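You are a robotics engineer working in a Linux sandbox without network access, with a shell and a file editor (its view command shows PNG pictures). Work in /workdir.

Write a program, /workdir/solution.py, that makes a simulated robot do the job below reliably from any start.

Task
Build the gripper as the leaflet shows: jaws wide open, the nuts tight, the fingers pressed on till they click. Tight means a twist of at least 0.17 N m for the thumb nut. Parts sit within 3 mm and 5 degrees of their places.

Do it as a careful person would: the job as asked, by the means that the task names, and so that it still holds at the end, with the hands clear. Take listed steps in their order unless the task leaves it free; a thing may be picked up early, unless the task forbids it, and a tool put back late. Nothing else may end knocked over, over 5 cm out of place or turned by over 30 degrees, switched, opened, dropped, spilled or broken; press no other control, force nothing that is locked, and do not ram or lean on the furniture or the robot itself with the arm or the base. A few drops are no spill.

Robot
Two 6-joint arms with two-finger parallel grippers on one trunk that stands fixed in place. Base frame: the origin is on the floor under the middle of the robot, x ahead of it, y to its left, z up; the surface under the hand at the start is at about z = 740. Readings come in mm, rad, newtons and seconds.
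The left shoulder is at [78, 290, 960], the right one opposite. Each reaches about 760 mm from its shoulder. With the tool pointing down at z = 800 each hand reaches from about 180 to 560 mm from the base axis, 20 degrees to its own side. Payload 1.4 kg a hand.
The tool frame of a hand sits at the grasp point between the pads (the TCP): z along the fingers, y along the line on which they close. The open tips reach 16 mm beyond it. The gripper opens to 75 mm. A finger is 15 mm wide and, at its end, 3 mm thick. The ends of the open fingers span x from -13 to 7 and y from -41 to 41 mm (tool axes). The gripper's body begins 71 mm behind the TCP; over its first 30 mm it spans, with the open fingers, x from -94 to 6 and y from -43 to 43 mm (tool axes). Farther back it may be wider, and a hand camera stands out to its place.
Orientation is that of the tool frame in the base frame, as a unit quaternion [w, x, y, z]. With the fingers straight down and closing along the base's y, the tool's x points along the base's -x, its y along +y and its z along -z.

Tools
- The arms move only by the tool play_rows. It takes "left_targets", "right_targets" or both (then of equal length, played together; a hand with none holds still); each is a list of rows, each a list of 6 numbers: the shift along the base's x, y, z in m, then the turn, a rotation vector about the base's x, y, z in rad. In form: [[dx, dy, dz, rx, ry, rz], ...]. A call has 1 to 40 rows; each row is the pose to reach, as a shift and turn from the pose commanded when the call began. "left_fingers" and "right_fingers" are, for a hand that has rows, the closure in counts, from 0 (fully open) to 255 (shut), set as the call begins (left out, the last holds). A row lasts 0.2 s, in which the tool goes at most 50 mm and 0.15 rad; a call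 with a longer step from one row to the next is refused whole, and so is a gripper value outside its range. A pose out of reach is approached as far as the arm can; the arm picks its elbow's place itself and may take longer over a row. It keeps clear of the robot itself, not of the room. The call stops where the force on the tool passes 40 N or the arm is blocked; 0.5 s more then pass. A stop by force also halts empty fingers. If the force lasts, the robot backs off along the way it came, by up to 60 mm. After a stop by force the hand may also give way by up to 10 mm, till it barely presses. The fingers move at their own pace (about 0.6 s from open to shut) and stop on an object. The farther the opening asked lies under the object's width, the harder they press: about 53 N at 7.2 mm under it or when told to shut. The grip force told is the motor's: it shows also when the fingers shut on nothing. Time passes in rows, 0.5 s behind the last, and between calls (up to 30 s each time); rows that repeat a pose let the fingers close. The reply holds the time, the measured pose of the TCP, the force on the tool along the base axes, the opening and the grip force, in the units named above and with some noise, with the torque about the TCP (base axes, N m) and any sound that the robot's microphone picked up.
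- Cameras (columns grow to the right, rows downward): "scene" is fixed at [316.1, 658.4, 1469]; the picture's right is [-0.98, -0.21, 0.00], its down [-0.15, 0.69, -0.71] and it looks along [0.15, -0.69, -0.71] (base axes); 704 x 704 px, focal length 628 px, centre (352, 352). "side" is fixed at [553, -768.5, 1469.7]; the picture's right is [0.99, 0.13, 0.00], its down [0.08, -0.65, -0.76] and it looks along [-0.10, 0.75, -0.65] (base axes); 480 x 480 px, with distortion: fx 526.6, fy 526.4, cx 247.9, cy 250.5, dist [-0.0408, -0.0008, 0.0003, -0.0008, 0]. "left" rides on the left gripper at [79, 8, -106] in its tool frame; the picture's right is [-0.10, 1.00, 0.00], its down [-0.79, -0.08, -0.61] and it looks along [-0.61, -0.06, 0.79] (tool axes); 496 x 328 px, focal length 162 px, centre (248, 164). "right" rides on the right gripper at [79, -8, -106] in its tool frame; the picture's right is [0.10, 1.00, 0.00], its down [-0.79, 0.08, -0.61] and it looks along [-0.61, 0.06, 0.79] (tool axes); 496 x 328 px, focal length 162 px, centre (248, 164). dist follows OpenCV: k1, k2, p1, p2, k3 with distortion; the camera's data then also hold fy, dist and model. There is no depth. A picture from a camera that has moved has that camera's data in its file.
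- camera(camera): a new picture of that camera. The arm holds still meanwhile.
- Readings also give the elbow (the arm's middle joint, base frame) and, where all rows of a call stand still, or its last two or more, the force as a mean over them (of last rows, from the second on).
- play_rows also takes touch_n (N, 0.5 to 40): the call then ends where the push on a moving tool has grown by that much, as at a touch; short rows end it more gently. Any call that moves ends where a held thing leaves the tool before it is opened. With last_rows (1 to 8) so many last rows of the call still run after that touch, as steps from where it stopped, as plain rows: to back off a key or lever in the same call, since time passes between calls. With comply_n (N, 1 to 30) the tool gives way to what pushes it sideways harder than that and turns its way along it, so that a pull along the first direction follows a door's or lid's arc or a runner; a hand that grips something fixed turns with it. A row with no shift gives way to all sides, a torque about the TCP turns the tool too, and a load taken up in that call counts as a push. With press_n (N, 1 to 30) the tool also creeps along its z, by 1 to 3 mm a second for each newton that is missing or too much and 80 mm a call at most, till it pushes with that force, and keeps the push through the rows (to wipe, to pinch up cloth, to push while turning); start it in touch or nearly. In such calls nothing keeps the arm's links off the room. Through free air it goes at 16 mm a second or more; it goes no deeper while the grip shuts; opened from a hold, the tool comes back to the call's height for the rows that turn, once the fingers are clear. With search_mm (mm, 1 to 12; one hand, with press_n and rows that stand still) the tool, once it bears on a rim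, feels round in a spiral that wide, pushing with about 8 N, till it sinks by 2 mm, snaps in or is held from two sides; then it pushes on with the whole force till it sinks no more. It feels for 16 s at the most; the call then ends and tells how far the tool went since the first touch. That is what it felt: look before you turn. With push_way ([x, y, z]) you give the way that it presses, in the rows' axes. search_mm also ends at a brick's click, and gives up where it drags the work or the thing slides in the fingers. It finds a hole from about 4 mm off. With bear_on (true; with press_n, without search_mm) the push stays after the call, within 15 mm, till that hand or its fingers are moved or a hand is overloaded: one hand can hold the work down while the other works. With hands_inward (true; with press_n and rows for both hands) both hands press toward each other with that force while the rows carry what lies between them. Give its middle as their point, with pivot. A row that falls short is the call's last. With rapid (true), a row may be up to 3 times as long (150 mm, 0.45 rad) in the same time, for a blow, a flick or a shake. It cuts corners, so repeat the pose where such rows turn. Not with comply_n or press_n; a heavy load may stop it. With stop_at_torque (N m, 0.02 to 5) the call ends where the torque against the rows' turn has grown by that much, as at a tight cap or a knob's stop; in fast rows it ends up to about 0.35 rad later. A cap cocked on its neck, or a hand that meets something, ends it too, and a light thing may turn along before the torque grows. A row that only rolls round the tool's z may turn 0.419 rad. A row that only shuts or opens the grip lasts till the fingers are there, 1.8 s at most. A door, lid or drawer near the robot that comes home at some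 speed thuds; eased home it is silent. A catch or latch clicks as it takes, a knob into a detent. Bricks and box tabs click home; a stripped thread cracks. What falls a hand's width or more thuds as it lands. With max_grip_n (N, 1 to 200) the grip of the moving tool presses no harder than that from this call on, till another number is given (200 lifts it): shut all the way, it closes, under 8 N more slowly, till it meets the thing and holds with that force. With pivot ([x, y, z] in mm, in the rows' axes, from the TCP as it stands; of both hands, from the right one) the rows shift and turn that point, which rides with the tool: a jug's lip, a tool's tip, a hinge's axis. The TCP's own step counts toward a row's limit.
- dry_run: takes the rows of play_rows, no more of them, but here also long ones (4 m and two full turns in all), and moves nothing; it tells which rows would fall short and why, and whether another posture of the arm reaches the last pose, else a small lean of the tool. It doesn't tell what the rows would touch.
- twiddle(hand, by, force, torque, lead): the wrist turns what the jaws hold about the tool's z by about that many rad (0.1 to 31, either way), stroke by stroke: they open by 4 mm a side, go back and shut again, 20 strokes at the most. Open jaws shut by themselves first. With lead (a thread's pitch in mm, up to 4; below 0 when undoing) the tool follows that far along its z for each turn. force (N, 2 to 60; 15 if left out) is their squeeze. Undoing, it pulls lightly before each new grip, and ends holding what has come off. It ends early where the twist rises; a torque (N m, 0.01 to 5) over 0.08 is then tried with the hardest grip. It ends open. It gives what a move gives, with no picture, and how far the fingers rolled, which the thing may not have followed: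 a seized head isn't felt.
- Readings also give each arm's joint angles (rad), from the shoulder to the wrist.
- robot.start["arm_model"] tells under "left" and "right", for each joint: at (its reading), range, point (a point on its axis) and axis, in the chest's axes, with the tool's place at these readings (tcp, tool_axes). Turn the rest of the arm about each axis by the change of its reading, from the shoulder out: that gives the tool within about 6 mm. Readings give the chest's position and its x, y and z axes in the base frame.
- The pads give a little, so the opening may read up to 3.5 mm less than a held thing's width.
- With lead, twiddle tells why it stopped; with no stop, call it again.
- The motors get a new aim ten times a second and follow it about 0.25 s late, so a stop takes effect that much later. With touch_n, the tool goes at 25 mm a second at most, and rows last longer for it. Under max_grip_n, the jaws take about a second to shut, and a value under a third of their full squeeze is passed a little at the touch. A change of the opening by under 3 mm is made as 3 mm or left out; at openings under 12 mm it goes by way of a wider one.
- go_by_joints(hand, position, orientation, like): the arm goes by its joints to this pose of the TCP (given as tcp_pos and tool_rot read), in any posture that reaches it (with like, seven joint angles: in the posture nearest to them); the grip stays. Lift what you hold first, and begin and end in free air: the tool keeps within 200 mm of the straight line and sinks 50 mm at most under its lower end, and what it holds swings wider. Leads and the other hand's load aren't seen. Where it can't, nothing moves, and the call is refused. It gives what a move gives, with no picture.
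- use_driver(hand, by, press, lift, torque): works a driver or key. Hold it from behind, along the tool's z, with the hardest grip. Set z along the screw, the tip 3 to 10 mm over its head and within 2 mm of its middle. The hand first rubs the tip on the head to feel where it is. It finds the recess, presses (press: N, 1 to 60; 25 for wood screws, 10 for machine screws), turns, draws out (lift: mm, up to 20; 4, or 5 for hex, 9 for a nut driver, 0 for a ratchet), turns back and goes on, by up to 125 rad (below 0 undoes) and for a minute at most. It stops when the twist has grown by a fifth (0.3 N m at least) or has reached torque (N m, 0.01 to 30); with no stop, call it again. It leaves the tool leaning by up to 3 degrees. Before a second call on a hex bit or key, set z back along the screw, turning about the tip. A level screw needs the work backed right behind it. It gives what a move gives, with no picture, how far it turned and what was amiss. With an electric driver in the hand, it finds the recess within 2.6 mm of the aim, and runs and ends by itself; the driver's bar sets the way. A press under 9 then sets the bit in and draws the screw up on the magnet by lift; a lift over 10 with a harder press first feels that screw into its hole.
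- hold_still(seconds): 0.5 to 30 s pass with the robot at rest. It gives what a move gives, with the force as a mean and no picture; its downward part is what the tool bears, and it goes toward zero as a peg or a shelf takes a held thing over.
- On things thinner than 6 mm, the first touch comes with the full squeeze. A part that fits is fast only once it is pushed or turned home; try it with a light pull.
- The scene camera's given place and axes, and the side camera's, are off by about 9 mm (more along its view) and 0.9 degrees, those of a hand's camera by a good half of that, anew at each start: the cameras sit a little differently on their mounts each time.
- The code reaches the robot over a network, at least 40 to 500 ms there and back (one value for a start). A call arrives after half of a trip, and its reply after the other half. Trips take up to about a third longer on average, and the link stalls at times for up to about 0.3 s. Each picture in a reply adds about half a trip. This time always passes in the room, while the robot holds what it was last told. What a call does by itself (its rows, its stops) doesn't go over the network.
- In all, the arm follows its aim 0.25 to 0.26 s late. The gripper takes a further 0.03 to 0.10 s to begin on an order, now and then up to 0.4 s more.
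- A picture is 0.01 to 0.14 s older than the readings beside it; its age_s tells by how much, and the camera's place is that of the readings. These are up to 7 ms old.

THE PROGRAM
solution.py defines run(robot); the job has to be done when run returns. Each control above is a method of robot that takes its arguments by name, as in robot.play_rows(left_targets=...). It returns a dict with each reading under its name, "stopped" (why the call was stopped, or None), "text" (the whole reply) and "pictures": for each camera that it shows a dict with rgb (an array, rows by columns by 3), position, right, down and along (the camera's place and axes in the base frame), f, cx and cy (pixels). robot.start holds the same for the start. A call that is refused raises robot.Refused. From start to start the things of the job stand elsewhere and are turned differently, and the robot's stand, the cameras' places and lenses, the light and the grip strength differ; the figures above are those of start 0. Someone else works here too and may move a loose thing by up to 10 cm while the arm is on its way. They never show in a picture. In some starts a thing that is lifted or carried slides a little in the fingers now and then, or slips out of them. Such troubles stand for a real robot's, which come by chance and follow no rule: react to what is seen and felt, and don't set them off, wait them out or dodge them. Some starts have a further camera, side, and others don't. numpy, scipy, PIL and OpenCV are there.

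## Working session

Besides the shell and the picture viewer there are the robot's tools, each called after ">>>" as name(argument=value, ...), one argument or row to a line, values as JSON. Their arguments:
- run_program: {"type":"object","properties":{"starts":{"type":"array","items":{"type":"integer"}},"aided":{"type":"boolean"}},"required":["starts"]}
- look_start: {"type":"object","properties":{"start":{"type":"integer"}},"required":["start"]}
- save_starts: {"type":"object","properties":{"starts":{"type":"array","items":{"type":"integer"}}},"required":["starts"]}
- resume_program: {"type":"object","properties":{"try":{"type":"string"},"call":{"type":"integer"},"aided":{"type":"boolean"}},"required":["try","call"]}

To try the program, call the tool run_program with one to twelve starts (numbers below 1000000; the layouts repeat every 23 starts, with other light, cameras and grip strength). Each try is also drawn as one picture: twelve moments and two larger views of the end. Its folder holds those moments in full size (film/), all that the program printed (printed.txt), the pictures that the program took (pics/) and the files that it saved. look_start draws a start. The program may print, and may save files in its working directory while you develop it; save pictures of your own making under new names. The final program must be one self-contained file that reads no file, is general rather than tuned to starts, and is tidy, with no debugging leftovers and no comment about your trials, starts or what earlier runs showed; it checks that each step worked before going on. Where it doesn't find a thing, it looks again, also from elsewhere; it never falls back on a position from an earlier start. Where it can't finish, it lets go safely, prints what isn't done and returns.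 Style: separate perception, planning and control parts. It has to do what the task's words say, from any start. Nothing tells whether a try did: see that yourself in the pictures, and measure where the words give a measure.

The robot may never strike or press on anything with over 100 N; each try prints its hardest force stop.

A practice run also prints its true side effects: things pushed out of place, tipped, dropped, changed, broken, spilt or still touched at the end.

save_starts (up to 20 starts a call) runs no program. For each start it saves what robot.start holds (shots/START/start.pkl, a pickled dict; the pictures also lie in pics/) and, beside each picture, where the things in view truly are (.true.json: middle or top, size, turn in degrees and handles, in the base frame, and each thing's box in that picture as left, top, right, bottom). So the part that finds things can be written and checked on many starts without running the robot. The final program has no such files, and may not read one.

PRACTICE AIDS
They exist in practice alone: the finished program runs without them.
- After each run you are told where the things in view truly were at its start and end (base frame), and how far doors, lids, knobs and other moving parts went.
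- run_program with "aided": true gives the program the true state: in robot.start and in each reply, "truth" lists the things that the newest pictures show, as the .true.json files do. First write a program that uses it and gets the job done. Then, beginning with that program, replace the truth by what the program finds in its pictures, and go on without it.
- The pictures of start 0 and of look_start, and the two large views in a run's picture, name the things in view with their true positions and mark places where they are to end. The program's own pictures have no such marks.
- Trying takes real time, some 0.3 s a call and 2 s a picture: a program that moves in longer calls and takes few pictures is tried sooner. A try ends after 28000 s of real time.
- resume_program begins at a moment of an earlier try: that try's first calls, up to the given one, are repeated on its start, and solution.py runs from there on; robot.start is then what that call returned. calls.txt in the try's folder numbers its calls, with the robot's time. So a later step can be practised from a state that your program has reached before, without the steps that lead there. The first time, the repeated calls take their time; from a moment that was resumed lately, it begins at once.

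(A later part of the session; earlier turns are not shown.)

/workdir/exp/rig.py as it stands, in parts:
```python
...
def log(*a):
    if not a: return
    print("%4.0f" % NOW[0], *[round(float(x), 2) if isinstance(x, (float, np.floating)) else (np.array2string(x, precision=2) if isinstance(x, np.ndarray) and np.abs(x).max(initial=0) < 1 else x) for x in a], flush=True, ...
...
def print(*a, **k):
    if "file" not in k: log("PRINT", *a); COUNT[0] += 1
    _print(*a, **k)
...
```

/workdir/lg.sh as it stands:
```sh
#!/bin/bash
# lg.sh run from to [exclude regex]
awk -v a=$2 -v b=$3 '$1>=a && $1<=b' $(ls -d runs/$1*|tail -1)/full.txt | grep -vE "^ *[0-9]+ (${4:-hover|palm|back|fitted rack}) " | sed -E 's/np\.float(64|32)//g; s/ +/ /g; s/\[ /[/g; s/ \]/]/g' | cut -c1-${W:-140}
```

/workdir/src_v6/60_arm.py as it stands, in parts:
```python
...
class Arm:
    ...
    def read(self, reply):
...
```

>>> run_program(
  starts=[92,93,94,96,97,98,100,101,104,105,111,113],
)

```text
start 92: the program ran to its end; ended at 1779 s after 745 calls; force stops 0; side effects: none; picture: runs/023_start92/film.png
truly, at the start (base frame, mm): gripper palm middle [571.0, 61.0, 760.0], turned -100.0 degrees; pinion middle [695.0, 80.0, 746.0], turned -32.0 degrees; toothed rack middle [572.0, 192.0, 757.0], turned -7.0 degrees; finger pad middle [493.0, 344.0, 753.0], turned -174.0 degrees; keeper strip middle [519.0, -195.0, 752.0], turned -92.0 degrees; toothed rack middle [553.0, 259.0, 757.0], turned 165.0 degrees; finger pad middle [459.0, 96.0, 753.0], turned -89.0 degrees; keeper strip middle [581.0, -197.0, 752.0], turned -92.0 degrees; guide wheel middle [365.0, 49.0, 746.0], turned 28.0 degrees; guide wheel middle [583.0, -338.0, 746.0], turned 160.0 degrees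; guide wheel middle [608.0, -66.0, 746.0], turned -124.0 degrees; guide wheel middle [459.0, -168.0, 746.0], turned -89.0 degrees; gripper finger middle [374.0, 286.0, 750.0], turned 80.0 degrees; gripper finger middle [537.0, -90.0, 750.0], turned -82.0 degrees; thumb nut middle [464.0, -107.0, 747.0], turned -32.0 degrees; thumb nut middle [666.0, -122.0, 747.0], turned 166.0 degrees
truly, at the end (base frame, mm): gripper palm middle [339.0, -37.0, 760.0], turned 165.0 degrees; pinion middle [339.0, -37.0, 758.0], turned -106.0 degrees; toothed rack middle [324.0, -58.0, 770.0], turned -15.0 degrees; finger pad middle [286.0, -22.0, 824.0], turned 165.0 degrees; keeper strip middle [328.0, -82.0, 768.0], turned 165.0 degrees; toothed rack middle [355.0, -15.0, 770.0], turned 166.0 degrees; finger pad middle [393.0, -50.0, 824.0], turned -14.0 degrees; keeper strip middle [351.0, 8.0, 768.0], turned -15.0 degrees; guide wheel middle [325.0, 16.0, 758.0], turned -2.0 degrees; guide wheel middle [377.0, 2.0, 758.0], turned -113.0 degrees; guide wheel middle [354.0, -88.0, 758.0], turned -119.0 degrees; guide wheel middle [301.0, -75.0, 758.0], turned -87.0 degrees; gripper finger middle [283.0, -34.0, 803.0], turned -14.0 degrees; gripper finger middle [396.0, -38.0, 803.0], turned 166.0 degrees; thumb nut middle [354.0, -88.0, 778.0], turned 39.0 degrees; thumb nut middle [302.0, -75.0, 778.0], turned -110.0 degrees
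Trouble with the finger: the finger slipped out
Trouble with the finger: the finger has slid in the jaws
The gripper is built.

start 93: the program ran to its end; ended at 1723 s after 697 calls; force stops 0; side effects: none; picture: runs/023_start93/film.png
truly, at the start (base frame, mm): gripper palm middle [328.0, 199.0, 760.0], turned -80.0 degrees; pinion middle [554.0, 101.0, 746.0], turned -174.0 degrees; toothed rack middle [657.0, 385.0, 757.0], turned 74.0 degrees; finger pad middle [510.0, 180.0, 753.0], turned 87.0 degrees; keeper strip middle [582.0, -226.0, 752.0], turned -98.0 degrees; toothed rack middle [608.0, 199.0, 757.0], turned -178.0 degrees; finger pad middle [443.0, 238.0, 753.0], turned -17.0 degrees; keeper strip middle [643.0, -235.0, 752.0], turned -98.0 degrees; guide wheel middle [404.0, -89.0, 746.0], turned 31.0 degrees; guide wheel middle [473.0, -107.0, 746.0], turned -99.0 degrees; guide wheel middle [478.0, -414.0, 746.0], turned 93.0 degrees; guide wheel middle [335.0, -276.0, 746.0], turned 154.0 degrees; gripper finger middle [378.0, -169.0, 750.0], turned 67.0 degrees; gripper finger middle [555.0, -106.0, 750.0], turned -6.0 degrees; thumb nut middle [571.0, 40.0, 747.0], turned 12.0 degrees; thumb nut middle [459.0, 58.0, 747.0], turned 167.0 degrees
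truly, at the end (base frame, mm): gripper palm middle [351.0, -5.0, 760.0], turned -157.0 degrees; pinion middle [351.0, -5.0, 758.0], turned -98.0 degrees; toothed rack middle [352.0, -31.0, 770.0], turned 23.0 degrees; finger pad middle [402.0, 18.0, 824.0], turned 23.0 degrees; keeper strip middle [369.0, -48.0, 768.0], turned -157.0 degrees; toothed rack middle [350.0, 21.0, 770.0], turned -157.0 degrees; finger pad middle [300.0, -26.0, 824.0], turned 23.0 degrees; keeper strip middle [333.0, 38.0, 768.0], turned -157.0 degrees; guide wheel middle [308.0, 28.0, 758.0], turned 52.0 degrees; guide wheel middle [394.0, -37.0, 758.0], turned -103.0 degrees; gripper finger middle [397.0, 28.0, 803.0], turned -157.0 degrees; gripper finger middle [305.0, -38.0, 803.0], turned 23.0 degrees; thumb nut middle [308.0, 28.0, 778.0], turned 75.0 degrees; thumb nut middle [358.0, 49.0, 778.0], turned -129.0 degrees; thumb nut middle [394.0, -37.0, 778.0], turned -90.0 degrees; thumb nut middle [344.0, -58.0, 778.0], turned -13.0 degrees
The gripper is built.

start 94: the program ran to its end; ended at 1733 s after 731 calls; force stops 1, the hardest at 40 N; side effects: none; picture: runs/023_start94/film.png
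truly, at the start (base frame, mm): gripper palm middle [531.0, 73.0, 760.0], turned -88.0 degrees; pinion middle [363.0, 137.0, 746.0], turned 63.0 degrees; toothed rack middle [637.0, 361.0, 757.0], turned -130.0 degrees; finger pad middle [434.0, 206.0, 753.0], turned 135.0 degrees; keeper strip middle [614.0, -184.0, 752.0], turned -100.0 degrees; toothed rack middle [298.0, 30.0, 757.0], turned -29.0 degrees; finger pad middle [655.0, 97.0, 753.0], turned 5.0 degrees; keeper strip middle [675.0, -195.0, 752.0], turned -100.0 degrees; guide wheel middle [534.0, -164.0, 746.0], turned 7.0 degrees; guide wheel middle [418.0, 127.0, 746.0], turned 12.0 degrees; guide wheel middle [284.0, -111.0, 746.0], turned -61.0 degrees; guide wheel middle [251.0, -315.0, 746.0], turned 74.0 degrees; gripper finger middle [476.0, 309.0, 750.0], turned 144.0 degrees; gripper finger middle [582.0, 243.0, 750.0], turned 86.0 degrees; thumb nut middle [492.0, 206.0, 747.0], turned 13.0 degrees; thumb nut middle [645.0, 43.0, 747.0], turned 14.0 degrees
truly, at the end (base frame, mm): gripper palm middle [349.0, -6.0, 760.0], turned 164.0 degrees; pinion middle [349.0, -6.0, 758.0], turned 74.0 degrees; toothed rack middle [365.0, 14.0, 770.0], turned 164.0 degrees; finger pad middle [297.0, 9.0, 824.0], turned 164.0 degrees; keeper strip middle [362.0, 38.0, 768.0], turned 164.0 degrees; toothed rack middle [334.0, -27.0, 770.0], turned -16.0 degrees; finger pad middle [403.0, -22.0, 824.0], turned -15.0 degrees; keeper strip middle [337.0, -50.0, 768.0], turned -16.0 degrees; guide wheel middle [362.0, -58.0, 758.0], turned -7.0 degrees; guide wheel middle [388.0, 31.0, 758.0], turned 26.0 degrees; guide wheel middle [336.0, 46.0, 758.0], turned -48.0 degrees; guide wheel middle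 [311.0, -44.0, 758.0], turned 120.0 degrees; gripper finger middle [293.0, -3.0, 803.0], turned -16.0 degrees; gripper finger middle [406.0, -10.0, 803.0], turned 165.0 degrees; thumb nut middle [336.0, 46.0, 778.0], turned 49.0 degrees; thumb nut middle [388.0, 31.0, 778.0], turned 23.0 degrees
Trouble with the rack: the rack slipped out
The gripper is built.

start 96: the program ran to its end; ended at 1925 s after 753 calls; force stops 0; side effects: none; picture: runs/023_start96/film.png
truly, at the start (base frame, mm): gripper palm middle [503.0, 34.0, 760.0], turned 7.0 degrees; pinion middle [408.0, -321.0, 746.0], turned 151.0 degrees; toothed rack middle [496.0, 528.0, 757.0], turned -168.0 degrees; finger pad middle [621.0, 294.0, 753.0], turned 85.0 degrees; keeper strip middle [564.0, -131.0, 752.0], turned -92.0 degrees; toothed rack middle [316.0, 369.0, 757.0], turned 101.0 degrees; finger pad middle [452.0, 226.0, 753.0], turned -16.0 degrees; keeper strip middle [626.0, -133.0, 752.0], turned -92.0 degrees; guide wheel middle [394.0, -78.0, 746.0], turned 3.0 degrees; guide wheel middle [429.0, -131.0, 746.0], turned -64.0 degrees; guide wheel middle [439.0, -180.0, 746.0], turned -13.0 degrees; guide wheel middle [483.0, -176.0, 746.0], turned 95.0 degrees; gripper finger middle [530.0, 264.0, 750.0], turned 4.0 degrees; gripper finger middle [656.0, 117.0, 750.0], turned 25.0 degrees; thumb nut middle [501.0, -260.0, 747.0], turned 50.0 degrees; thumb nut middle [667.0, 206.0, 747.0], turned -127.0 degrees
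truly, at the end (base frame, mm): gripper palm middle [333.0, -2.0, 760.0], turned -150.0 degrees; pinion middle [333.0, -2.0, 758.0], turned -149.0 degrees; toothed rack middle [338.0, -28.0, 770.0], turned 31.0 degrees; finger pad middle [286.0, -30.0, 824.0], turned -150.0 degrees; keeper strip middle [356.0, -42.0, 768.0], turned 30.0 degrees; toothed rack middle [329.0, 24.0, 770.0], turned -150.0 degrees; finger pad middle [381.0, 26.0, 824.0], turned 30.0 degrees; keeper strip middle [310.0, 38.0, 768.0], turned -150.0 degrees; guide wheel middle [333.0, 52.0, 758.0], turned 18.0 degrees; guide wheel middle [287.0, 25.0, 758.0], turned -38.0 degrees; guide wheel middle [333.0, -56.0, 758.0], turned 19.0 degrees; gripper finger middle [292.0, -41.0, 803.0], turned 31.0 degrees; gripper finger middle [375.0, 36.0, 803.0], turned -150.0 degrees; thumb nut middle [287.0, 25.0, 778.0], turned 175.0 degrees; thumb nut middle [334.0, 52.0, 778.0], turned -73.0 degrees; thumb nut middle [380.0, -29.0, 778.0], turned -123.0 degrees
Trouble with the pad: the pad did not enter
The gripper is built.

start 97: the program ran to its end; ended at 1927 s after 784 calls; force stops 0; side effects: none; picture: runs/023_start97/film.png
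truly, at the start (base frame, mm): gripper palm middle [387.0, -75.0, 760.0], turned -133.0 degrees; pinion middle [540.0, 114.0, 746.0], turned 20.0 degrees; toothed rack middle [330.0, 106.0, 757.0], turned 2.0 degrees; finger pad middle [266.0, 179.0, 753.0], turned 36.0 degrees; keeper strip middle [469.0, -320.0, 752.0], turned -105.0 degrees; toothed rack middle [423.0, 177.0, 757.0], turned -162.0 degrees; finger pad middle [454.0, 235.0, 753.0], turned -70.0 degrees; keeper strip middle [529.0, -336.0, 752.0], turned -105.0 degrees; guide wheel middle [599.0, 25.0, 746.0], turned 102.0 degrees; guide wheel middle [318.0, -351.0, 746.0], turned -163.0 degrees; guide wheel middle [740.0, -298.0, 746.0], turned -103.0 degrees; guide wheel middle [395.0, -411.0, 746.0], turned -89.0 degrees; gripper finger middle [536.0, 198.0, 750.0], turned -130.0 degrees; gripper finger middle [615.0, 178.0, 750.0], turned -127.0 degrees; thumb nut middle [616.0, -145.0, 747.0], turned 86.0 degrees; thumb nut middle [589.0, -489.0, 747.0], turned -23.0 degrees
truly, at the end (base frame, mm): gripper palm middle [349.0, -7.0, 760.0], turned 178.0 degrees; pinion middle [349.0, -7.0, 758.0], turned -62.0 degrees; toothed rack middle [339.0, -31.0, 770.0], turned -3.0 degrees; finger pad middle [294.0, -4.0, 824.0], turned -3.0 degrees; keeper strip middle [347.0, -54.0, 768.0], turned 178.0 degrees; toothed rack middle [358.0, 18.0, 770.0], turned 178.0 degrees; finger pad middle [403.0, -8.0, 824.0], turned 177.0 degrees; keeper strip middle [350.0, 39.0, 768.0], turned 178.0 degrees; guide wheel middle [378.0, 39.0, 758.0], turned 98.0 degrees; guide wheel middle [320.0, -52.0, 758.0], turned -114.0 degrees; guide wheel middle [374.0, -54.0, 758.0], turned -160.0 degrees; guide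 wheel middle [324.0, 41.0, 758.0], turned -57.0 degrees; gripper finger middle [294.0, -16.0, 803.0], turned -3.0 degrees; gripper finger middle [403.0, 4.0, 803.0], turned 178.0 degrees; thumb nut middle [324.0, 41.0, 778.0], turned -159.0 degrees; thumb nut middle [320.0, -52.0, 778.0], turned 102.0 degrees
The gripper is built.

start 98: the program ran to its end; ended at 2089 s after 740 calls; force stops 0; side effects: none; picture: runs/023_start98/film.png
truly, at the start (base frame, mm): gripper palm middle [515.0, -50.0, 760.0], turned -90.0 degrees; pinion middle [615.0, 16.0, 746.0], turned -168.0 degrees; toothed rack middle [384.0, 93.0, 757.0], turned -86.0 degrees; finger pad middle [673.0, 26.0, 753.0], turned 126.0 degrees; keeper strip middle [534.0, -291.0, 752.0], turned -97.0 degrees; toothed rack middle [578.0, 179.0, 757.0], turned 144.0 degrees; finger pad middle [415.0, 266.0, 753.0], turned -7.0 degrees; keeper strip middle [596.0, -299.0, 752.0], turned -97.0 degrees; guide wheel middle [386.0, -281.0, 746.0], turned 40.0 degrees; guide wheel middle [421.0, -32.0, 746.0], turned -145.0 degrees; guide wheel middle [468.0, -247.0, 746.0], turned -164.0 degrees; guide wheel middle [293.0, -356.0, 746.0], turned -41.0 degrees; gripper finger middle [553.0, -184.0, 750.0], turned -47.0 degrees; gripper finger middle [578.0, 280.0, 750.0], turned -151.0 degrees; thumb nut middle [294.0, -62.0, 747.0], turned 0.0 degrees; thumb nut middle [378.0, -180.0, 747.0], turned 39.0 degrees
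truly, at the end (base frame, mm): gripper palm middle [350.0, 46.0, 760.0], turned 59.0 degrees; pinion middle [351.0, 46.0, 758.0], turned -150.0 degrees; toothed rack middle [334.0, 66.0, 770.0], turned -121.0 degrees; finger pad middle [378.0, 93.0, 824.0], turned 59.0 degrees; keeper strip middle [311.0, 70.0, 768.0], turned -121.0 degrees; toothed rack middle [367.0, 26.0, 770.0], turned 59.0 degrees; finger pad middle [323.0, -1.0, 824.0], turned -121.0 degrees; keeper strip middle [390.0, 22.0, 768.0], turned 59.0 degrees; guide wheel middle [377.0, -1.0, 758.0], turned 81.0 degrees; guide wheel middle [404.0, 45.0, 758.0], turned -132.0 degrees; guide wheel middle [324.0, 93.0, 758.0], turned -87.0 degrees; guide wheel middle [297.0, 47.0, 758.0], turned 36.0 degrees; gripper finger middle [333.0, -7.0, 803.0], turned 59.0 degrees; gripper finger middle [368.0, 99.0, 803.0], turned -121.0 degrees; thumb nut middle [376.0, -1.0, 778.0], turned 63.0 degrees; thumb nut middle [297.0, 47.0, 778.0], turned 150.0 degrees
The gripper is built.

start 100: the program ran to its end; ended at 1985 s after 710 calls; force stops 0; side effects: none; picture: runs/023_start100/film.png
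truly, at the start (base frame, mm): gripper palm middle [530.0, -5.0, 760.0], turned -83.0 degrees; pinion middle [349.0, -88.0, 746.0], turned -144.0 degrees; toothed rack middle [331.0, 152.0, 757.0], turned 175.0 degrees; finger pad middle [590.0, 194.0, 753.0], turned -17.0 degrees; keeper strip middle [533.0, -244.0, 752.0], turned -98.0 degrees; toothed rack middle [490.0, 215.0, 757.0], turned 47.0 degrees; finger pad middle [671.0, 10.0, 753.0], turned 109.0 degrees; keeper strip middle [594.0, -253.0, 752.0], turned -98.0 degrees; guide wheel middle [675.0, -46.0, 746.0], turned 166.0 degrees; guide wheel middle [340.0, 51.0, 746.0], turned 139.0 degrees; guide wheel middle [539.0, -148.0, 746.0], turned 58.0 degrees; guide wheel middle [564.0, -492.0, 746.0], turned 0.0 degrees; gripper finger middle [538.0, 355.0, 750.0], turned 144.0 degrees; gripper finger middle [659.0, 81.0, 750.0], turned -44.0 degrees; thumb nut middle [429.0, -21.0, 747.0], turned -10.0 degrees; thumb nut middle [677.0, -190.0, 747.0], turned -114.0 degrees
truly, at the end (base frame, mm): gripper palm middle [327.0, -7.0, 760.0], turned -90.0 degrees; pinion middle [327.0, -7.0, 758.0], turned -91.0 degrees; toothed rack middle [352.0, -16.0, 770.0], turned 90.0 degrees; finger pad middle [327.0, 49.0, 824.0], turned -90.0 degrees; keeper strip middle [281.0, -6.0, 768.0], turned -90.0 degrees; toothed rack middle [302.0, 3.0, 770.0], turned -90.0 degrees; finger pad middle [327.0, -61.0, 823.0], turned 89.0 degrees; keeper strip middle [373.0, -7.0, 768.0], turned 90.0 degrees; guide wheel middle [374.0, -34.0, 758.0], turned 120.0 degrees; guide wheel middle [280.0, -33.0, 758.0], turned 155.0 degrees; guide wheel middle [281.0, 21.0, 758.0], turned 176.0 degrees; guide wheel middle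 [374.0, 20.0, 758.0], turned 88.0 degrees; gripper finger middle [315.0, 49.0, 803.0], turned -91.0 degrees; gripper finger middle [339.0, -62.0, 803.0], turned 89.0 degrees; thumb nut middle [281.0, 21.0, 778.0], turned 90.0 degrees; thumb nut middle [374.0, 20.0, 778.0], turned -62.0 degrees
The gripper is built.

start 101: the program ran to its end; ended at 2360 s after 804 calls; force stops 0; side effects: none; picture: runs/023_start101/film.png
truly, at the start (base frame, mm): gripper palm middle [620.0, 15.0, 760.0], turned 179.0 degrees; pinion middle [436.0, -58.0, 746.0], turned 106.0 degrees; toothed rack middle [334.0, 125.0, 757.0], turned 117.0 degrees; finger pad middle [557.0, 213.0, 753.0], turned -140.0 degrees; keeper strip middle [530.0, -202.0, 752.0], turned -91.0 degrees; toothed rack middle [255.0, 258.0, 757.0], turned -175.0 degrees; finger pad middle [675.0, 164.0, 753.0], turned -94.0 degrees; keeper strip middle [592.0, -203.0, 752.0], turned -91.0 degrees; guide wheel middle [466.0, -390.0, 746.0], turned 112.0 degrees; guide wheel middle [590.0, -109.0, 746.0], turned -47.0 degrees; guide wheel middle [278.0, -250.0, 746.0], turned -104.0 degrees; guide wheel middle [455.0, -233.0, 746.0], turned 71.0 degrees; gripper finger middle [362.0, -13.0, 750.0], turned 150.0 degrees; gripper finger middle [442.0, 268.0, 750.0], turned -110.0 degrees; thumb nut middle [629.0, 194.0, 747.0], turned 157.0 degrees; thumb nut middle [783.0, -262.0, 747.0], turned -8.0 degrees
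truly, at the end (base frame, mm): gripper palm middle [333.0, -31.0, 760.0], turned 90.0 degrees; pinion middle [333.0, -31.0, 758.0], turned 149.0 degrees; toothed rack middle [309.0, -22.0, 770.0], turned -89.0 degrees; finger pad middle [332.0, 24.0, 824.0], turned 90.0 degrees; keeper strip middle [287.0, -32.0, 768.0], turned -90.0 degrees; toothed rack middle [358.0, -40.0, 770.0], turned 91.0 degrees; finger pad middle [334.0, -87.0, 824.0], turned -89.0 degrees; keeper strip middle [379.0, -31.0, 768.0], turned 90.0 degrees; guide wheel middle [380.0, -58.0, 758.0], turned 12.0 degrees; guide wheel middle [287.0, -58.0, 758.0], turned -74.0 degrees; guide wheel middle [287.0, -5.0, 758.0], turned 145.0 degrees; gripper finger middle [346.0, -86.0, 803.0], turned 91.0 degrees; gripper finger middle [320.0, 24.0, 803.0], turned -90.0 degrees; thumb nut middle [287.0, -5.0, 778.0], turned -171.0 degrees; thumb nut middle [380.0, -58.0, 778.0], turned 55.0 degrees; thumb nut middle [287.0, -59.0, 778.0], turned 63.0 degrees
Trouble with the rack: the rack slipped out
Trouble with the nut: the nut slipped out
The gripper is built.

start 104: the program ran to its end; ended at 2006 s after 848 calls; force stops 0; side effects: none; picture: runs/023_start104/film.png
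truly, at the start (base frame, mm): gripper palm middle [405.0, 88.0, 760.0], turned 177.0 degrees; pinion middle [569.0, -194.0, 746.0], turned 132.0 degrees; toothed rack middle [554.0, 446.0, 757.0], turned -35.0 degrees; finger pad middle [625.0, 315.0, 753.0], turned 141.0 degrees; keeper strip middle [569.0, -94.0, 752.0], turned -89.0 degrees; toothed rack middle [294.0, 358.0, 757.0], turned -179.0 degrees; finger pad middle [442.0, 211.0, 753.0], turned -113.0 degrees; keeper strip middle [631.0, -94.0, 752.0], turned -89.0 degrees; guide wheel middle [524.0, -252.0, 746.0], turned -8.0 degrees; guide wheel middle [410.0, -297.0, 746.0], turned -92.0 degrees; guide wheel middle [417.0, -111.0, 746.0], turned -130.0 degrees; guide wheel middle [411.0, -40.0, 746.0], turned -94.0 degrees; gripper finger middle [560.0, 149.0, 750.0], turned -141.0 degrees; gripper finger middle [416.0, 318.0, 750.0], turned 21.0 degrees; thumb nut middle [387.0, 227.0, 747.0], turned -129.0 degrees; thumb nut middle [785.0, -130.0, 747.0], turned -60.0 degrees
truly, at the end (base frame, mm): gripper palm middle [336.0, 36.0, 760.0], turned -125.0 degrees; pinion middle [336.0, 36.0, 758.0], turned 174.0 degrees; toothed rack middle [321.0, 58.0, 770.0], turned -124.0 degrees; finger pad middle [304.0, -10.0, 824.0], turned -124.0 degrees; keeper strip middle [374.0, 10.0, 768.0], turned 55.0 degrees; toothed rack middle [351.0, 14.0, 770.0], turned 55.0 degrees; finger pad middle [367.0, 82.0, 824.0], turned -123.0 degrees; keeper strip middle [298.0, 63.0, 768.0], turned -125.0 degrees; guide wheel middle [390.0, 31.0, 758.0], turned 31.0 degrees; guide wheel middle [359.0, -13.0, 758.0], turned -54.0 degrees; guide wheel middle [314.0, 85.0, 758.0], turned -114.0 degrees; guide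 wheel middle [283.0, 41.0, 758.0], turned -91.0 degrees; gripper finger middle [358.0, 89.0, 803.0], turned -124.0 degrees; gripper finger middle [314.0, -17.0, 803.0], turned 56.0 degrees; thumb nut middle [283.0, 41.0, 778.0], turned -93.0 degrees; thumb nut middle [390.0, 31.0, 778.0], turned 96.0 degrees
Trouble with the rack: the rack has slid in the jaws
Trouble with the keeper: the keeper did not enter
Trouble with the nut: the nut did not enter
The gripper is built.

start 105: the program ran to its end; ended at 1908 s after 778 calls; force stops 0; side effects: none; picture: runs/023_start105/film.png
truly, at the start (base frame, mm): gripper palm middle [515.0, 50.0, 760.0], turned -90.0 degrees; pinion middle [628.0, -9.0, 746.0], turned 58.0 degrees; toothed rack middle [293.0, 136.0, 757.0], turned -12.0 degrees; finger pad middle [407.0, 377.0, 753.0], turned 110.0 degrees; keeper strip middle [539.0, -208.0, 752.0], turned -79.0 degrees; toothed rack middle [379.0, 36.0, 757.0], turned -126.0 degrees; finger pad middle [615.0, 156.0, 753.0], turned -56.0 degrees; keeper strip middle [599.0, -196.0, 752.0], turned -79.0 degrees; guide wheel middle [336.0, -51.0, 746.0], turned 42.0 degrees; guide wheel middle [476.0, -247.0, 746.0], turned 114.0 degrees; guide wheel middle [544.0, -106.0, 746.0], turned -4.0 degrees; guide wheel middle [766.0, -183.0, 746.0], turned 176.0 degrees; gripper finger middle [528.0, 291.0, 750.0], turned 59.0 degrees; gripper finger middle [536.0, 196.0, 750.0], turned 70.0 degrees; thumb nut middle [390.0, -147.0, 747.0], turned -54.0 degrees; thumb nut middle [614.0, -293.0, 747.0], turned 180.0 degrees
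truly, at the end (base frame, mm): gripper palm middle [351.0, 0.0, 760.0], turned -14.0 degrees; pinion middle [351.0, -1.0, 758.0], turned 15.0 degrees; toothed rack middle [336.0, -22.0, 770.0], turned -13.0 degrees; finger pad middle [297.0, 12.0, 824.0], turned -14.0 degrees; keeper strip middle [339.0, -46.0, 768.0], turned -14.0 degrees; toothed rack middle [366.0, 20.0, 770.0], turned 166.0 degrees; finger pad middle [404.0, -15.0, 824.0], turned -14.0 degrees; keeper strip middle [362.0, 44.0, 768.0], turned -14.0 degrees; guide wheel middle [336.0, 51.0, 758.0], turned 37.0 degrees; guide wheel middle [313.0, -39.0, 758.0], turned 131.0 degrees; guide wheel middle [388.0, 38.0, 758.0], turned 70.0 degrees; guide wheel middle [365.0, -52.0, 758.0], turned -162.0 degrees; gripper finger middle [294.0, 0.0, 803.0], turned -14.0 degrees; gripper finger middle [407.0, -3.0, 803.0], turned 166.0 degrees; thumb nut middle [313.0, -39.0, 778.0], turned 32.0 degrees; thumb nut middle [388.0, 38.0, 778.0], turned -67.0 degrees
The gripper is built.

start 111: the program ran to its end; ended at 1813 s after 679 calls; force stops 0; side effects: none; picture: runs/023_start111/film.png
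truly, at the start (base frame, mm): gripper palm middle [603.0, -7.0, 760.0], turned 93.0 degrees; pinion middle [400.0, -271.0, 746.0], turned -63.0 degrees; toothed rack middle [464.0, 270.0, 757.0], turned -22.0 degrees; finger pad middle [635.0, 176.0, 753.0], turned -54.0 degrees; keeper strip middle [497.0, -278.0, 752.0], turned -63.0 degrees; toothed rack middle [711.0, 250.0, 757.0], turned 12.0 degrees; finger pad middle [475.0, 206.0, 753.0], turned 153.0 degrees; keeper strip middle [552.0, -249.0, 752.0], turned -63.0 degrees; guide wheel middle [477.0, -110.0, 746.0], turned 24.0 degrees; guide wheel middle [352.0, -478.0, 746.0], turned -106.0 degrees; guide wheel middle [309.0, -217.0, 746.0], turned 92.0 degrees; guide wheel middle [624.0, -349.0, 746.0], turned -47.0 degrees; gripper finger middle [465.0, 92.0, 750.0], turned -69.0 degrees; gripper finger middle [468.0, -31.0, 750.0], turned 53.0 degrees; thumb nut middle [445.0, -461.0, 747.0], turned -84.0 degrees; thumb nut middle [737.0, -298.0, 747.0], turned 26.0 degrees
truly, at the end (base frame, mm): gripper palm middle [338.0, -8.0, 760.0], turned 165.0 degrees; pinion middle [339.0, -9.0, 758.0], turned -76.0 degrees; toothed rack middle [323.0, -30.0, 770.0], turned -15.0 degrees; finger pad middle [392.0, -23.0, 824.0], turned -15.0 degrees; keeper strip middle [326.0, -54.0, 768.0], turned -15.0 degrees; toothed rack middle [354.0, 12.0, 770.0], turned 165.0 degrees; finger pad middle [285.0, 6.0, 824.0], turned 165.0 degrees; keeper strip middle [351.0, 36.0, 768.0], turned -15.0 degrees; guide wheel middle [324.0, 44.0, 758.0], turned 8.0 degrees; guide wheel middle [376.0, 29.0, 758.0], turned -77.0 degrees; guide wheel middle [300.0, -46.0, 758.0], turned 92.0 degrees; guide wheel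 middle [352.0, -60.0, 758.0], turned -35.0 degrees; gripper finger middle [282.0, -6.0, 803.0], turned -15.0 degrees; gripper finger middle [395.0, -12.0, 803.0], turned 165.0 degrees; thumb nut middle [324.0, 43.0, 778.0], turned 73.0 degrees; thumb nut middle [377.0, 29.0, 778.0], turned 80.0 degrees
The gripper is built.

start 113: the program ran to its end; ended at 2003 s after 740 calls; force stops 0; side effects: none; picture: runs/023_start113/film.png
truly, at the start (base frame, mm): gripper palm middle [556.0, -81.0, 760.0], turned 123.0 degrees; pinion middle [695.0, -66.0, 746.0], turned 13.0 degrees; toothed rack middle [595.0, 190.0, 757.0], turned -15.0 degrees; finger pad middle [456.0, 233.0, 753.0], turned 179.0 degrees; keeper strip middle [541.0, -314.0, 752.0], turned -85.0 degrees; toothed rack middle [463.0, 115.0, 757.0], turned 64.0 degrees; finger pad middle [528.0, 93.0, 753.0], turned -98.0 degrees; keeper strip middle [603.0, -309.0, 752.0], turned -85.0 degrees; guide wheel middle [425.0, -34.0, 746.0], turned -148.0 degrees; guide wheel middle [367.0, -350.0, 746.0], turned -172.0 degrees; guide wheel middle [291.0, -257.0, 746.0], turned -159.0 degrees; guide wheel middle [349.0, -217.0, 746.0], turned 130.0 degrees; gripper finger middle [676.0, 85.0, 750.0], turned -9.0 degrees; gripper finger middle [341.0, 263.0, 750.0], turned -142.0 degrees; thumb nut middle [671.0, -432.0, 747.0], turned 142.0 degrees; thumb nut middle [481.0, -290.0, 747.0], turned -96.0 degrees
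truly, at the end (base frame, mm): gripper palm middle [338.0, 19.0, 760.0], turned -102.0 degrees; pinion middle [338.0, 19.0, 758.0], turned -41.0 degrees; toothed rack middle [360.0, 5.0, 770.0], turned 78.0 degrees; finger pad middle [351.0, 72.0, 824.0], turned 78.0 degrees; keeper strip middle [293.0, 29.0, 768.0], turned 78.0 degrees; toothed rack middle [316.0, 32.0, 770.0], turned -103.0 degrees; finger pad middle [326.0, -35.0, 824.0], turned -102.0 degrees; keeper strip middle [384.0, 9.0, 768.0], turned 78.0 degrees; guide wheel middle [390.0, 35.0, 758.0], turned -98.0 degrees; guide wheel middle [299.0, 55.0, 758.0], turned -82.0 degrees; guide wheel middle [287.0, 2.0, 758.0], turned -113.0 degrees; guide wheel middle [378.0, -18.0, 758.0], turned 176.0 degrees; gripper finger middle [339.0, 74.0, 803.0], turned -103.0 degrees; gripper finger middle [338.0, -37.0, 803.0], turned 78.0 degrees; thumb nut middle [389.0, 35.0, 778.0], turned -120.0 degrees; thumb nut middle [299.0, 55.0, 778.0], turned 31.0 degrees
Trouble with the finger: the finger has slid in the jaws
The gripper is built.
```

```bash
cd /workdir && cat > t65.py <<'EOF'
import glob,sys,re,pickle
for run in sorted(glob.glob(f'runs/{sys.argv[1]}_*')):
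    T=open(run+'/full.txt').read();L=pickle.load(open(run+'/log.pkl','rb'))['log']
    tw=[]
    for m in re.finditer(r'twists \[([^\]]*)\]',T):
        v=[float(x) for x in m.group(1).split()];tw.append(f'{len(v)}:{v[-1]:.2f}')
    heard=[str(c['o'].get('heard')) for c in L if c['o'].get('heard')]
    keys={k for c in L for k in c['o'] if 'lean' in k}
    F=max(max(sum(x*x for x in c['o'].get(h+'_ft_force',[0]))**.5 for h in('left','right')) for c in L)
    print(run[9:],tw,heard,keys or '','maxF %.0f'%F,'replan',T.count('REPLAN'),'drag',T.count('== drag'),'widen',T.count("['jaws']"))
EOF
python3 t65.py 023; ls runs/023_start94; cat runs/023_start94/printed.txt | head
```

```text
start100 ['3:0.35', '3:0.30', '4:0.34', '3:0.33'] ['snap', 'snap']  maxF 28 replan 1 drag 0 widen 0
start101 ['3:0.34', '3:0.33', '3:0.35', '3:0.32'] ['snap', 'snap']  maxF 22 replan 2 drag 2 widen 0
start104 ['3:0.36', '3:0.33', '3:0.39', '3:0.38'] ['snap', 'snap']  maxF 32 replan 2 drag 3 widen 1
start105 ['3:0.33', '3:0.33', '3:0.34', '3:0.32'] ['snap', 'snap']  maxF 31 replan 1 drag 2 widen 3
start111 ['3:0.29', '4:0.40', '4:0.41', '3:0.38'] ['snap', 'snap']  maxF 37 replan 2 drag 0 widen 0
start113 ['3:0.34', '3:0.34', '3:0.34', '3:0.34'] ['snap', 'snap']  maxF 32 replan 1 drag 2 widen 2
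start92 ['3:0.34', '3:0.30', '3:0.35', '4:0.35'] ['snap', 'snap']  maxF 30 replan 1 drag 0 widen 1
start93 ['4:0.35', '2:0.32', '3:0.33', '3:0.34'] ['snap', 'snap']  maxF 20 replan 1 drag 1 widen 0
start94 ['3:0.35', '2:0.29', '3:0.42', '3:0.32'] ['snap', 'snap']  maxF 32 replan 2 drag 1 widen 1
start96 ['3:0.30', '4:0.40', '3:0.39', '3:0.32'] ['snap', 'snap', 'pop', 'snap']  maxF 21 replan 1 drag 2 widen 1
start97 ['4:0.35', '3:0.36', '2:0.38', '3:0.34'] ['snap', 'snap']  maxF 32 replan 2 drag 1 widen 3
start98 ['4:0.39', '3:0.34', '3:0.34', '4:0.33'] ['snap', 'snap']  maxF 21 replan 1 drag 0 widen 1
calls.txt
film
film.png
full.txt
log.pkl
pics
printed.txt
solution.py
states
Trouble with the rack: the rack slipped out
The gripper is built.
```

View /workdir/runs/023_start94/film.png

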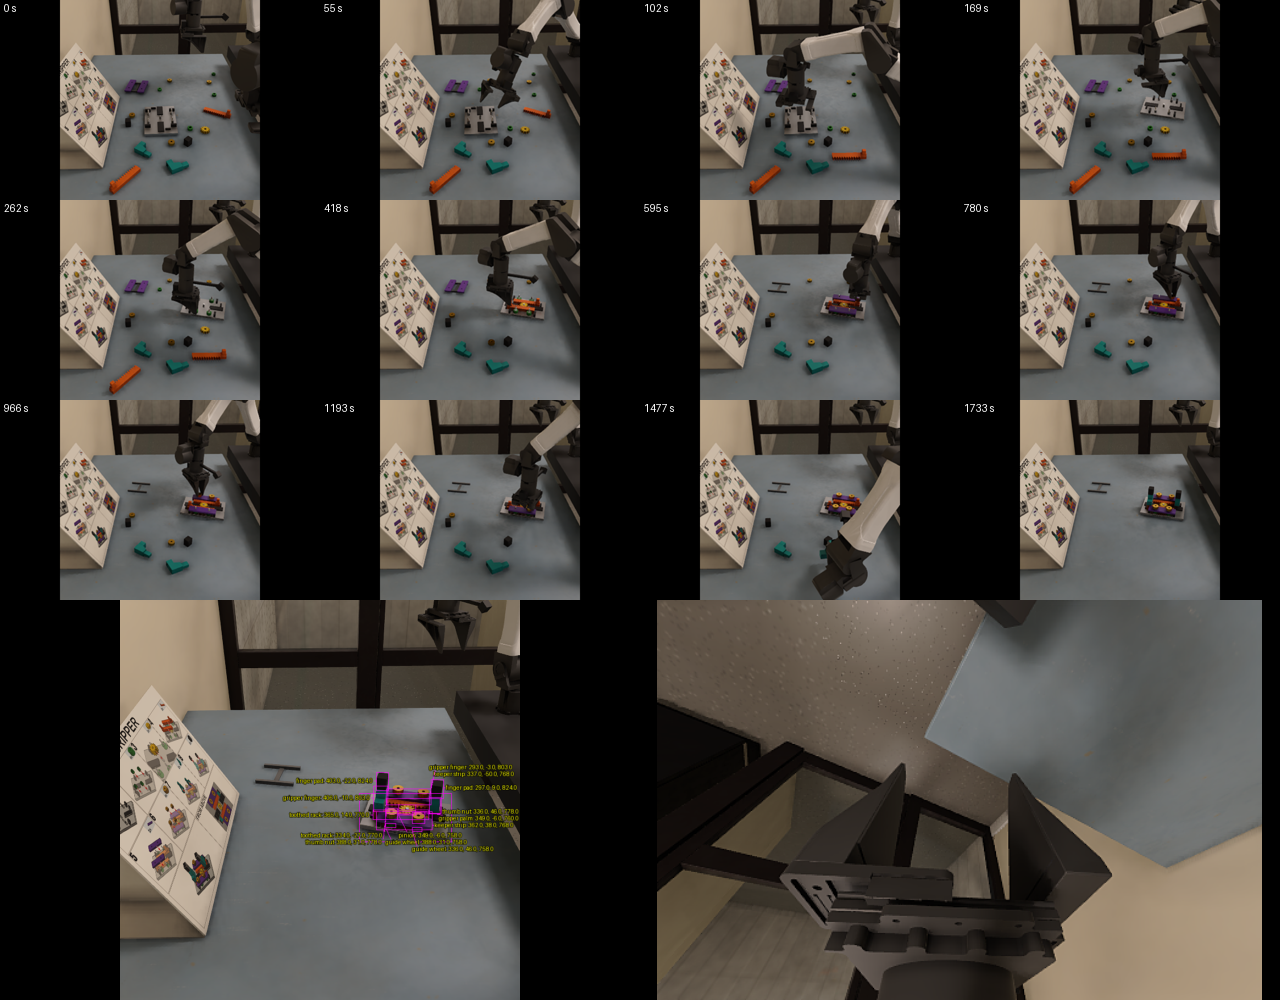

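```bash
cd /workdir && grep -n "pop" runs/023_start96/full.txt | cut -c1-100; T=$(grep "pop" runs/023_start96/full.txt | awk '{print $1}'); W=130 ./lg.sh 023_start96 $((T-75)) $((T+135)) "hover|palm|back|rack|pic|--|load|landed|closed|fitted finger"
```

```text
752:1799 call 688 play_rows {'heard': 'pop'}
1728 == pad left 0.12 tilt [0, 0] 24 [449.9 226.3 740.] [379.1 24.1 810.2]
1734 part pad 1.0 126 0.0 [-2.3 -0.9 -0.8 0.1 -0.2 -0.3]
1748 peck [0.1 -1.9 21.5 -0.3 0.2 -0.] [0.8 -0.7 4.9] [0.26 -0.28 0.]
1748 seen [0.2 -0.2 21.2 -1.3 -0.7 0.2]
1751 lowered 6 [-0.7 1.9 0.1 -0.1 -1. 0.1] [-0.2 -0.1 3.3]
1752 press 12 [-0.6 2.3 -0.9 0.1 -1.1 0.] [-0.2 -0.8 9.] 0.86 0
1754 press 16 [-0.2 2.8 -0.8 0.1 -1.1 0.1] [0.9 -1.8 10.3] 1.23 0
1755 press 20 [-0.7 2.4 -1.2 0.4 -1.2 -0.1] [-0.7 -0.3 13.5] 1.48 0
1757 press 24 [0. 3.3 -1.8 0.5 -1.3 0.] [-0.4 -1.9 16.5] 1.51 0
1758 press 28 [-0.3 3.2 -2.6 0.6 -1.3 -0.] [-0.6 -2. 19.9] 1.38 0
1762 push out 8.92
1768 fitted pad 1.0 126 1.0 0.99 [0.3 2.1 0.7 -0.5 -0.3 0.]
1768 == pad left 1.29 tilt [20, 20] 20 [618.3 292.9 740.] [440. 305. 740.]
1775 missed pad [618.3 292.9 753.8] 0.0 130 0.0
1775 found pad 0 [553.8 331.8 753.8] 0
1775 REPLAN
1775 == pad left 0.13 tilt [5, 5] 20 [553.8 331.8 740.] [283. -32.2 810.3]
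1780 part pad 1.0 129 0.0 [-2.3 0.8 -0.6 0. -0.2 -0.]
1796 peck [-0.5 0.9 21.3 0.7 0.1 0.1] [-0.3 -0.6 9.7] [-1.1 -0.1 0.]
1796 seen [0.5 0.2 21.2 1.1 0.8 -0.3]
1799 call 688 play_rows {'heard': 'pop'}
1799 peck [-0.3 1.1 22.8 0.5 -0.1 -0.1] [0.1 -0.7 9.3] [-1.6 -0.1 0.]
1799 seen [0.5 -1.5 22.6 -0.7 -0.7 1.8]
1803 peck [-0.2 0.5 21.8 0.5 0.1 -0.1] [-0.7 -0.5 6.5] [-1.8 -0.1 0.]
1803 seen [0.2 -0.1 21.7 0.6 0.5 0.6]
1806 lowered 6 [-0.7 1.2 20.1 0.5 0.8 0.5] [0.9 -1.4 16.5]
1809 peck [0.2 -0.4 23.1 0.3 -0.1 0.1] [0.6 -1.3 8.9] [-2.1 0. 0.]
1809 seen [-0.1 -1.6 21.6 -0.1 -0.2 -1.]
1811 lowered 6 [-0.1 -0.4 20.2 0.2 -0.2 -1.1] [0.9 -1. 15.4]
1814 peck [0. 1.3 22.7 0.6 0.1 -0.] [-0.3 0.5 6.9] [-2.2 0.2 0.]
1814 seen [-0.6 1.4 22.4 -0.3 -0.2 0.5]
1817 lowered 6 [-2.3 1.4 21. 0.1 -0.3 0.3] [0.1 -0.4 15.7]
1820 peck [-0.1 1.4 23.1 0.6 0.2 0.] [-0.3 -1.2 7.5] [-2.8 -0.3 0.]
1820 seen [0.5 0.6 22. 0.6 0.2 0.9]
1822 lowered 6 [-0.9 1.1 20.7 0.7 0.5 0.9] [0.2 -2.3 15.]
1825 peck [-0.8 -0.4 23.9 0.5 -0.1 -0.] [0.1 -0.9 9.6] [-2.5 -0.1 0.]
1825 seen [-1.7 -1.8 22.1 0.9 -0.7 -1.4]
1829 peck [-1. -1.2 22.4 0.5 -0.2 -0.] [0. -0.5 10.7] [-1.9 0.1 0.]
1829 seen [-1.4 -0.5 23.2 0.3 -0.2 -0.3]
1833 peck [-1.1 -0.7 22.7 0.5 -0.3 -0.] [-0.1 -0.6 8.7] [-1.5 0. 0.]
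1833 seen [-0.9 -0.4 22.5 0.4 -0.2 -0.1]
1835 lowered 6 [-1. 0.2 21.3 0.7 -0. -0.] [-0.4 -1.2 14.5]
1838 peck [0.7 -0.3 21.7 0.6 0. 0.1] [0.4 -0.7 7.9] [-2.2 0.4 0.]
1838 seen [0.8 -0.4 22. -0. -0.1 0.5]
1838 TROUBLE 
1838 PRINT Trouble with the pad: the pad did not enter
1850 put [-1.3 -0.6 -2.3 -0.1 0.1 -0.1] [-0.4 -0.8 5.7]
1854 == pad left 0.36 tilt [0, 0] 24 [438.7 304.4 740.] [283.4 -32.2 810.3]
1860 part pad 1.0 126 0.0 [-0.4 0.8 -1.2 -0.2 -0.1 0.2]
1877 peck [-0.4 2.7 22.3 0.7 0.5 -0.2] [0.8 0.8 6.5] [-1.9 -0. 0.]
1877 slid? 0.72 39 [-0.23 0.03 0.05 -0.01 -0.22 0.01]
1877 seen [1.2 2.4 22. -0.1 0.8 -1.2]
1881 peck [-1.8 -0.4 24. 0.1 0.9 -0.1] [0.5 0.7 7.4] [-1.7 -0.8 0.]
1881 seen [-2. -0.3 24.3 -0.1 0.9 0.6]
1885 peck [0.7 1.4 22.3 0.5 0.6 -0.1] [0.2 0.1 6.2] [-2.3 -0.4 0.]
1885 seen [0.3 0.2 23.5 2.1 1. -0.3]
1887 lowered 6 [-0.4 0.9 21.7 1.5 2. -0.3] [0.2 0.2 13.8]
1890 peck [0.7 -0.1 23.7 0.7 0.6 -0.] [0.9 1.3 7.6] [-2.7 0. 0.]
1890 seen [0.8 0.8 23.4 -0.6 0.2 -0.6]
1894 peck [0.3 -0.8 22.7 0.6 0.6 -0.3] [0.5 1.2 7.1] [-2.7 0.2 0.]
1894 seen [0.3 -1.1 23.5 1.6 0.5 0.]
1896 lowered 6 [0.5 -0.4 22. 1.3 1.3 0.1] [0.2 1.2 15.1]
1899 peck [0.5 -1. 13.8 0.2 -0.1 -0.2] [-0.8 -0.7 0.7] [-1.6 0.3 0.]
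1901 lowered 6 [-0.4 1.2 2. 0.8 0.1 -0.3] [-0.7 0.4 8.1]
1902 press 12 [-0.62 0.97 -0.26 0.76 0.04 -0.32] [0.3 0.8 15.6] 2.92 0
1904 press 16 [0.3 1.7 -0.8 1.2 0.3 -0.4] [-1.9 1.1 16.] 2.49 0
1906 call 742 play_rows {'heard': 'snap'}
1906 press 20 [-0.3 1.3 -0.6 0.6 -0.6 -0.3] [1. -1.2 17.3] 2.92 1
1909 push out 7.6
1917 fitted pad 0.85 97 1.0 0.92 [0.3 1.9 1. -1.8 0.6 -0.1]
1925 PRINT The gripper is built.
```

```bash
cd /workdir && cat > t66.py <<'EOF'
import glob,sys,re
import numpy as np
kind=sys.argv[1]
for pat in sys.argv[2:]:
  for run in sorted(glob.glob(f'runs/{pat}_*')):
    cur=None;out=[]
    for l in open(run+'/full.txt'):
        w=l.split()
        if len(w)<2: continue
        if w[1]=='==': cur=w[2];out+=['|']*(cur==kind and out[-1:]!=['|'])
        if cur!=kind: continue
        v=lambda:[float(x) for x in re.search(r'\[([^\]]*)\]',l).group(1).split()]
        if w[1]=='peck': a=v();out.append('p%.0f'%a[2]) if a[2]<16 else None
        if w[1]=='seen': a=v();out.append('%.1f@%.1f'%(a[2],np.hypot(*a[:2])))
        if w[1]=='lowered': out.append('L%.0f'%v()[2])
    print(run[5:],' '.join(out)[:210])
EOF
python3 t66.py pad 022 023
```

```text
022_start72 | 19.7@1.4 L14 | 14.5@0.7 L-0
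022_start76 | 19.8@0.4 L4 | 23.2@1.7 22.2@0.9 22.3@1.1 16.0@0.7 L7
022_start79 | 20.3@1.6 L-1 | 20.1@0.8 L4
022_start80 | 19.1@0.2 L9 | 18.5@0.6 L6
022_start83 | 21.3@0.7 L20 21.3@1.1 21.6@1.2 L20 21.9@1.8 L13 | 22.1@0.6 L10
022_start84 | 21.9@0.6 L7 | 21.0@1.0 L0
022_start85 |
022_start86 | 22.4@0.4 L8 | 20.0@1.4 L-0
022_start87 | 21.2@0.7 L1 | 20.6@0.8 L-0
022_start88 
022_start89 | 20.9@1.1 L10 | 22.3@0.8 21.9@1.7 22.8@1.9 21.4@1.2 22.7@0.9 22.8@1.4 p13 L6
022_start91 | 23.2@0.6 17.9@1.3 L6 | 21.8@1.6 22.3@2.1 p14 L-1
023_start100 | 21.8@0.7 L6 | 18.9@0.5 L1
023_start101 | 20.2@0.8 L6 | 21.8@1.1 18.1@0.3 L2
023_start104 | 19.9@2.1 L1 | 21.8@0.6 L0
023_start105 | 21.3@0.8 22.0@1.8 20.9@0.5 20.3@0.1 L6 L2 | 19.4@0.9 L7
023_start111 | 21.4@0.8 L6 | 21.1@0.5 L13
023_start113 | 22.0@0.6 L5 | 19.8@0.2 L-3
023_start92 | 22.6@1.4 21.7@0.5 L4 | 21.5@0.9 L5
023_start93 | L-1 | 20.1@1.6 L9
023_start94 | 21.5@0.4 L2 | 22.4@0.4 L11
023_start96 | 21.2@0.3 L0 | 21.2@0.5 22.6@1.6 21.7@0.2 L20 21.6@1.6 L20 22.4@1.5 L21 22.0@0.8 L21 22.1@2.5 23.2@1.5 22.5@1.0 L21 22.0@0.9 | 22.0@2.7 24.3@2.0 23.5@0.4 L22 23.4@1.1 23.5@1.1 L22 p14 L2
023_start97 | 23.3@1.0 22.0@0.5 L11 | 21.4@1.1 L1
023_start98 | 22.3@0.5 L8 | 18.8@2.3 L-1
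```

```bash
cd /workdir && for r in 105 97 113; do echo "## $r"; grep -E "jaws'|push out|== |  rack |[0-9] rack " runs/023_start$r/full.txt | sed -E 's/ +/ /g' | awk '/jaws/{print p2; print p1; print; n=6; next} n>0{print; n--} {p2=p1;p1=$0}' | cut -c1-70 | paste -sd' ' | cut -c1-900; done; grep -B8 -A3 "passed its limit" runs/023_start94/full.txt | sed -E 's/ +/ /g' | cut -c1-140
```

```text
## 105
 531 rack 0.86 230 7.83  531 rack 0.94 269 8.92  531 -- checkpoint 234 ['jaws'] cpu 52  543 push out 7.83  550 rack 0.88 234 8.27  550 rack 0.81 227 8.83  550 == keeper right 1.04 tilt [0, 0] 31 [ 532.9 -215. 749. ] [334.4 -  582 rack 0.79 153 8.49  582 rack 0.72 162 8.84 1738 rack 0.81 246 7.68 1738 rack 0.95 338 9.27 1738 -- checkpoint 692 ['jaws'] cpu 99 1759 push out 7.68 1767 rack 0.74 261 8.32 1767 rack 0.66 258 7.82 1767 rack 0.74 261 8.32 1767 rack 0.66 258 7.82 1767 -- checkpoint 705 ['jaws'] cpu 100 1780 push out 7.82 1788 rack 0.7 275 9.28 1788 rack 0.62 248 9.48 1811 push out 7.66 1818 rack 0.84 245 8.67 1818 rack 0.66 286 9.07
## 97
1283 rack 0.69 170 8.52 1283 rack 0.83 174 7.94 1283 -- checkpoint 515 ['jaws'] cpu 68 1296 push out 7.94 1303 rack 0.69 177 8.69 1303 rack 0.83 186 9.58 1303 == nut right 3.22 tilt [30, 30] 24 [598.7 -11.8 740. ] [395. 170. 1318 == nut right 4.04 tilt [35, 35] 24 [610.3 -2.2 740. ] [395. 170.  1341 == nut left 0.0 tilt [0, 0] 24 [396.4 173.6 740. ] [374.1 48.9 77 1673 rack 0.94 326 7.91 1673 rack 0.63 147 9.02 1673 -- checkpoint 663 ['jaws'] cpu 85 1693 push out 7.91 1701 rack 0.82 352 8.54 1701 rack 0.84 184 6.15 1701 rack 0.82 352 8.54 1701 rack 0.84 184 6.15 1701 -- checkpoint 675 ['jaws'] cpu 86 1710 push out 6.15 1718 rack 0.81 342 9.92 1718 rack 0.8 192 7.16 1718 == drag finger left [609.2 192.6 750. ] [-35.3 6.9 0. ] 1742 ==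 finger left 8.62 tilt [35, 55] 16 [548.4 234.1 750. ] [ 410. - 1769 == finger right 0.19 tilt [5, 5] 20 [ 413. -299.9 740. ] [403.8 1
## 113
 488 rack 0.84 222 7.98  488 rack 0.83 183 8.92  488 -- checkpoint 202 ['jaws'] cpu 34  500 push out 7.98  508 rack 0.81 285 9.39  508 rack 0.8 181 8.73  508 == keeper right 0.95 tilt [0, 0] 31 [ 535.4 -336.1 749. ] [303.6   544 rack 0.76 190 9.49  544 rack 0.85 211 8.76 1841 rack 0.95 382 9.65 1841 rack 0.78 265 7.79 1841 -- checkpoint 666 ['jaws'] cpu 94 1859 push out 7.79 1867 rack 0.86 317 9.25 1867 rack 0.85 268 9.63 1867 == pad left 0.12 tilt [0, 0] 24 [477.4 216.3 740. ] [362.7 57.4 8 1890 rack 0.84 183 9.39 1890 rack 0.87 207 9.71
1459 pic 103 verify
1459 fitted nut 0.97 89 1.0 0.94 [-0.27 -0.02 0.02 0.67 -0.19 0. ]
1459 -- checkpoint 596 ['finger'] cpu 88
1459 == finger left 8.51 tilt [35, 55] 16 [496.6 328.3 750. ] [440. 305. 740.]
1465 hover [-1.2 -0.8 -2. -0.1 0.4 0.1]
1465 pic 104 part
1465 part finger 0.95 170 0.87 [-0.9 1.8 -2.2 0.2 -0.1 0.1]
1468 landed [-2.3 -0.8 -0.8] [1.6 0.1 1.3] [-4.4 -2.6 11.3]
1469 STOP 600 play_rows stopped in row 1 (left hand): the force on the tool passed its limit at 40 N (the readings are from after the 
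1469 closed 15.1 16
1478 hover [-2. 1. -0.9 0.7 -0. -0.1]
1478 load 0.99 82 0.98 [0.69 0.19 0.95 0.1 0.92 0.17]
```

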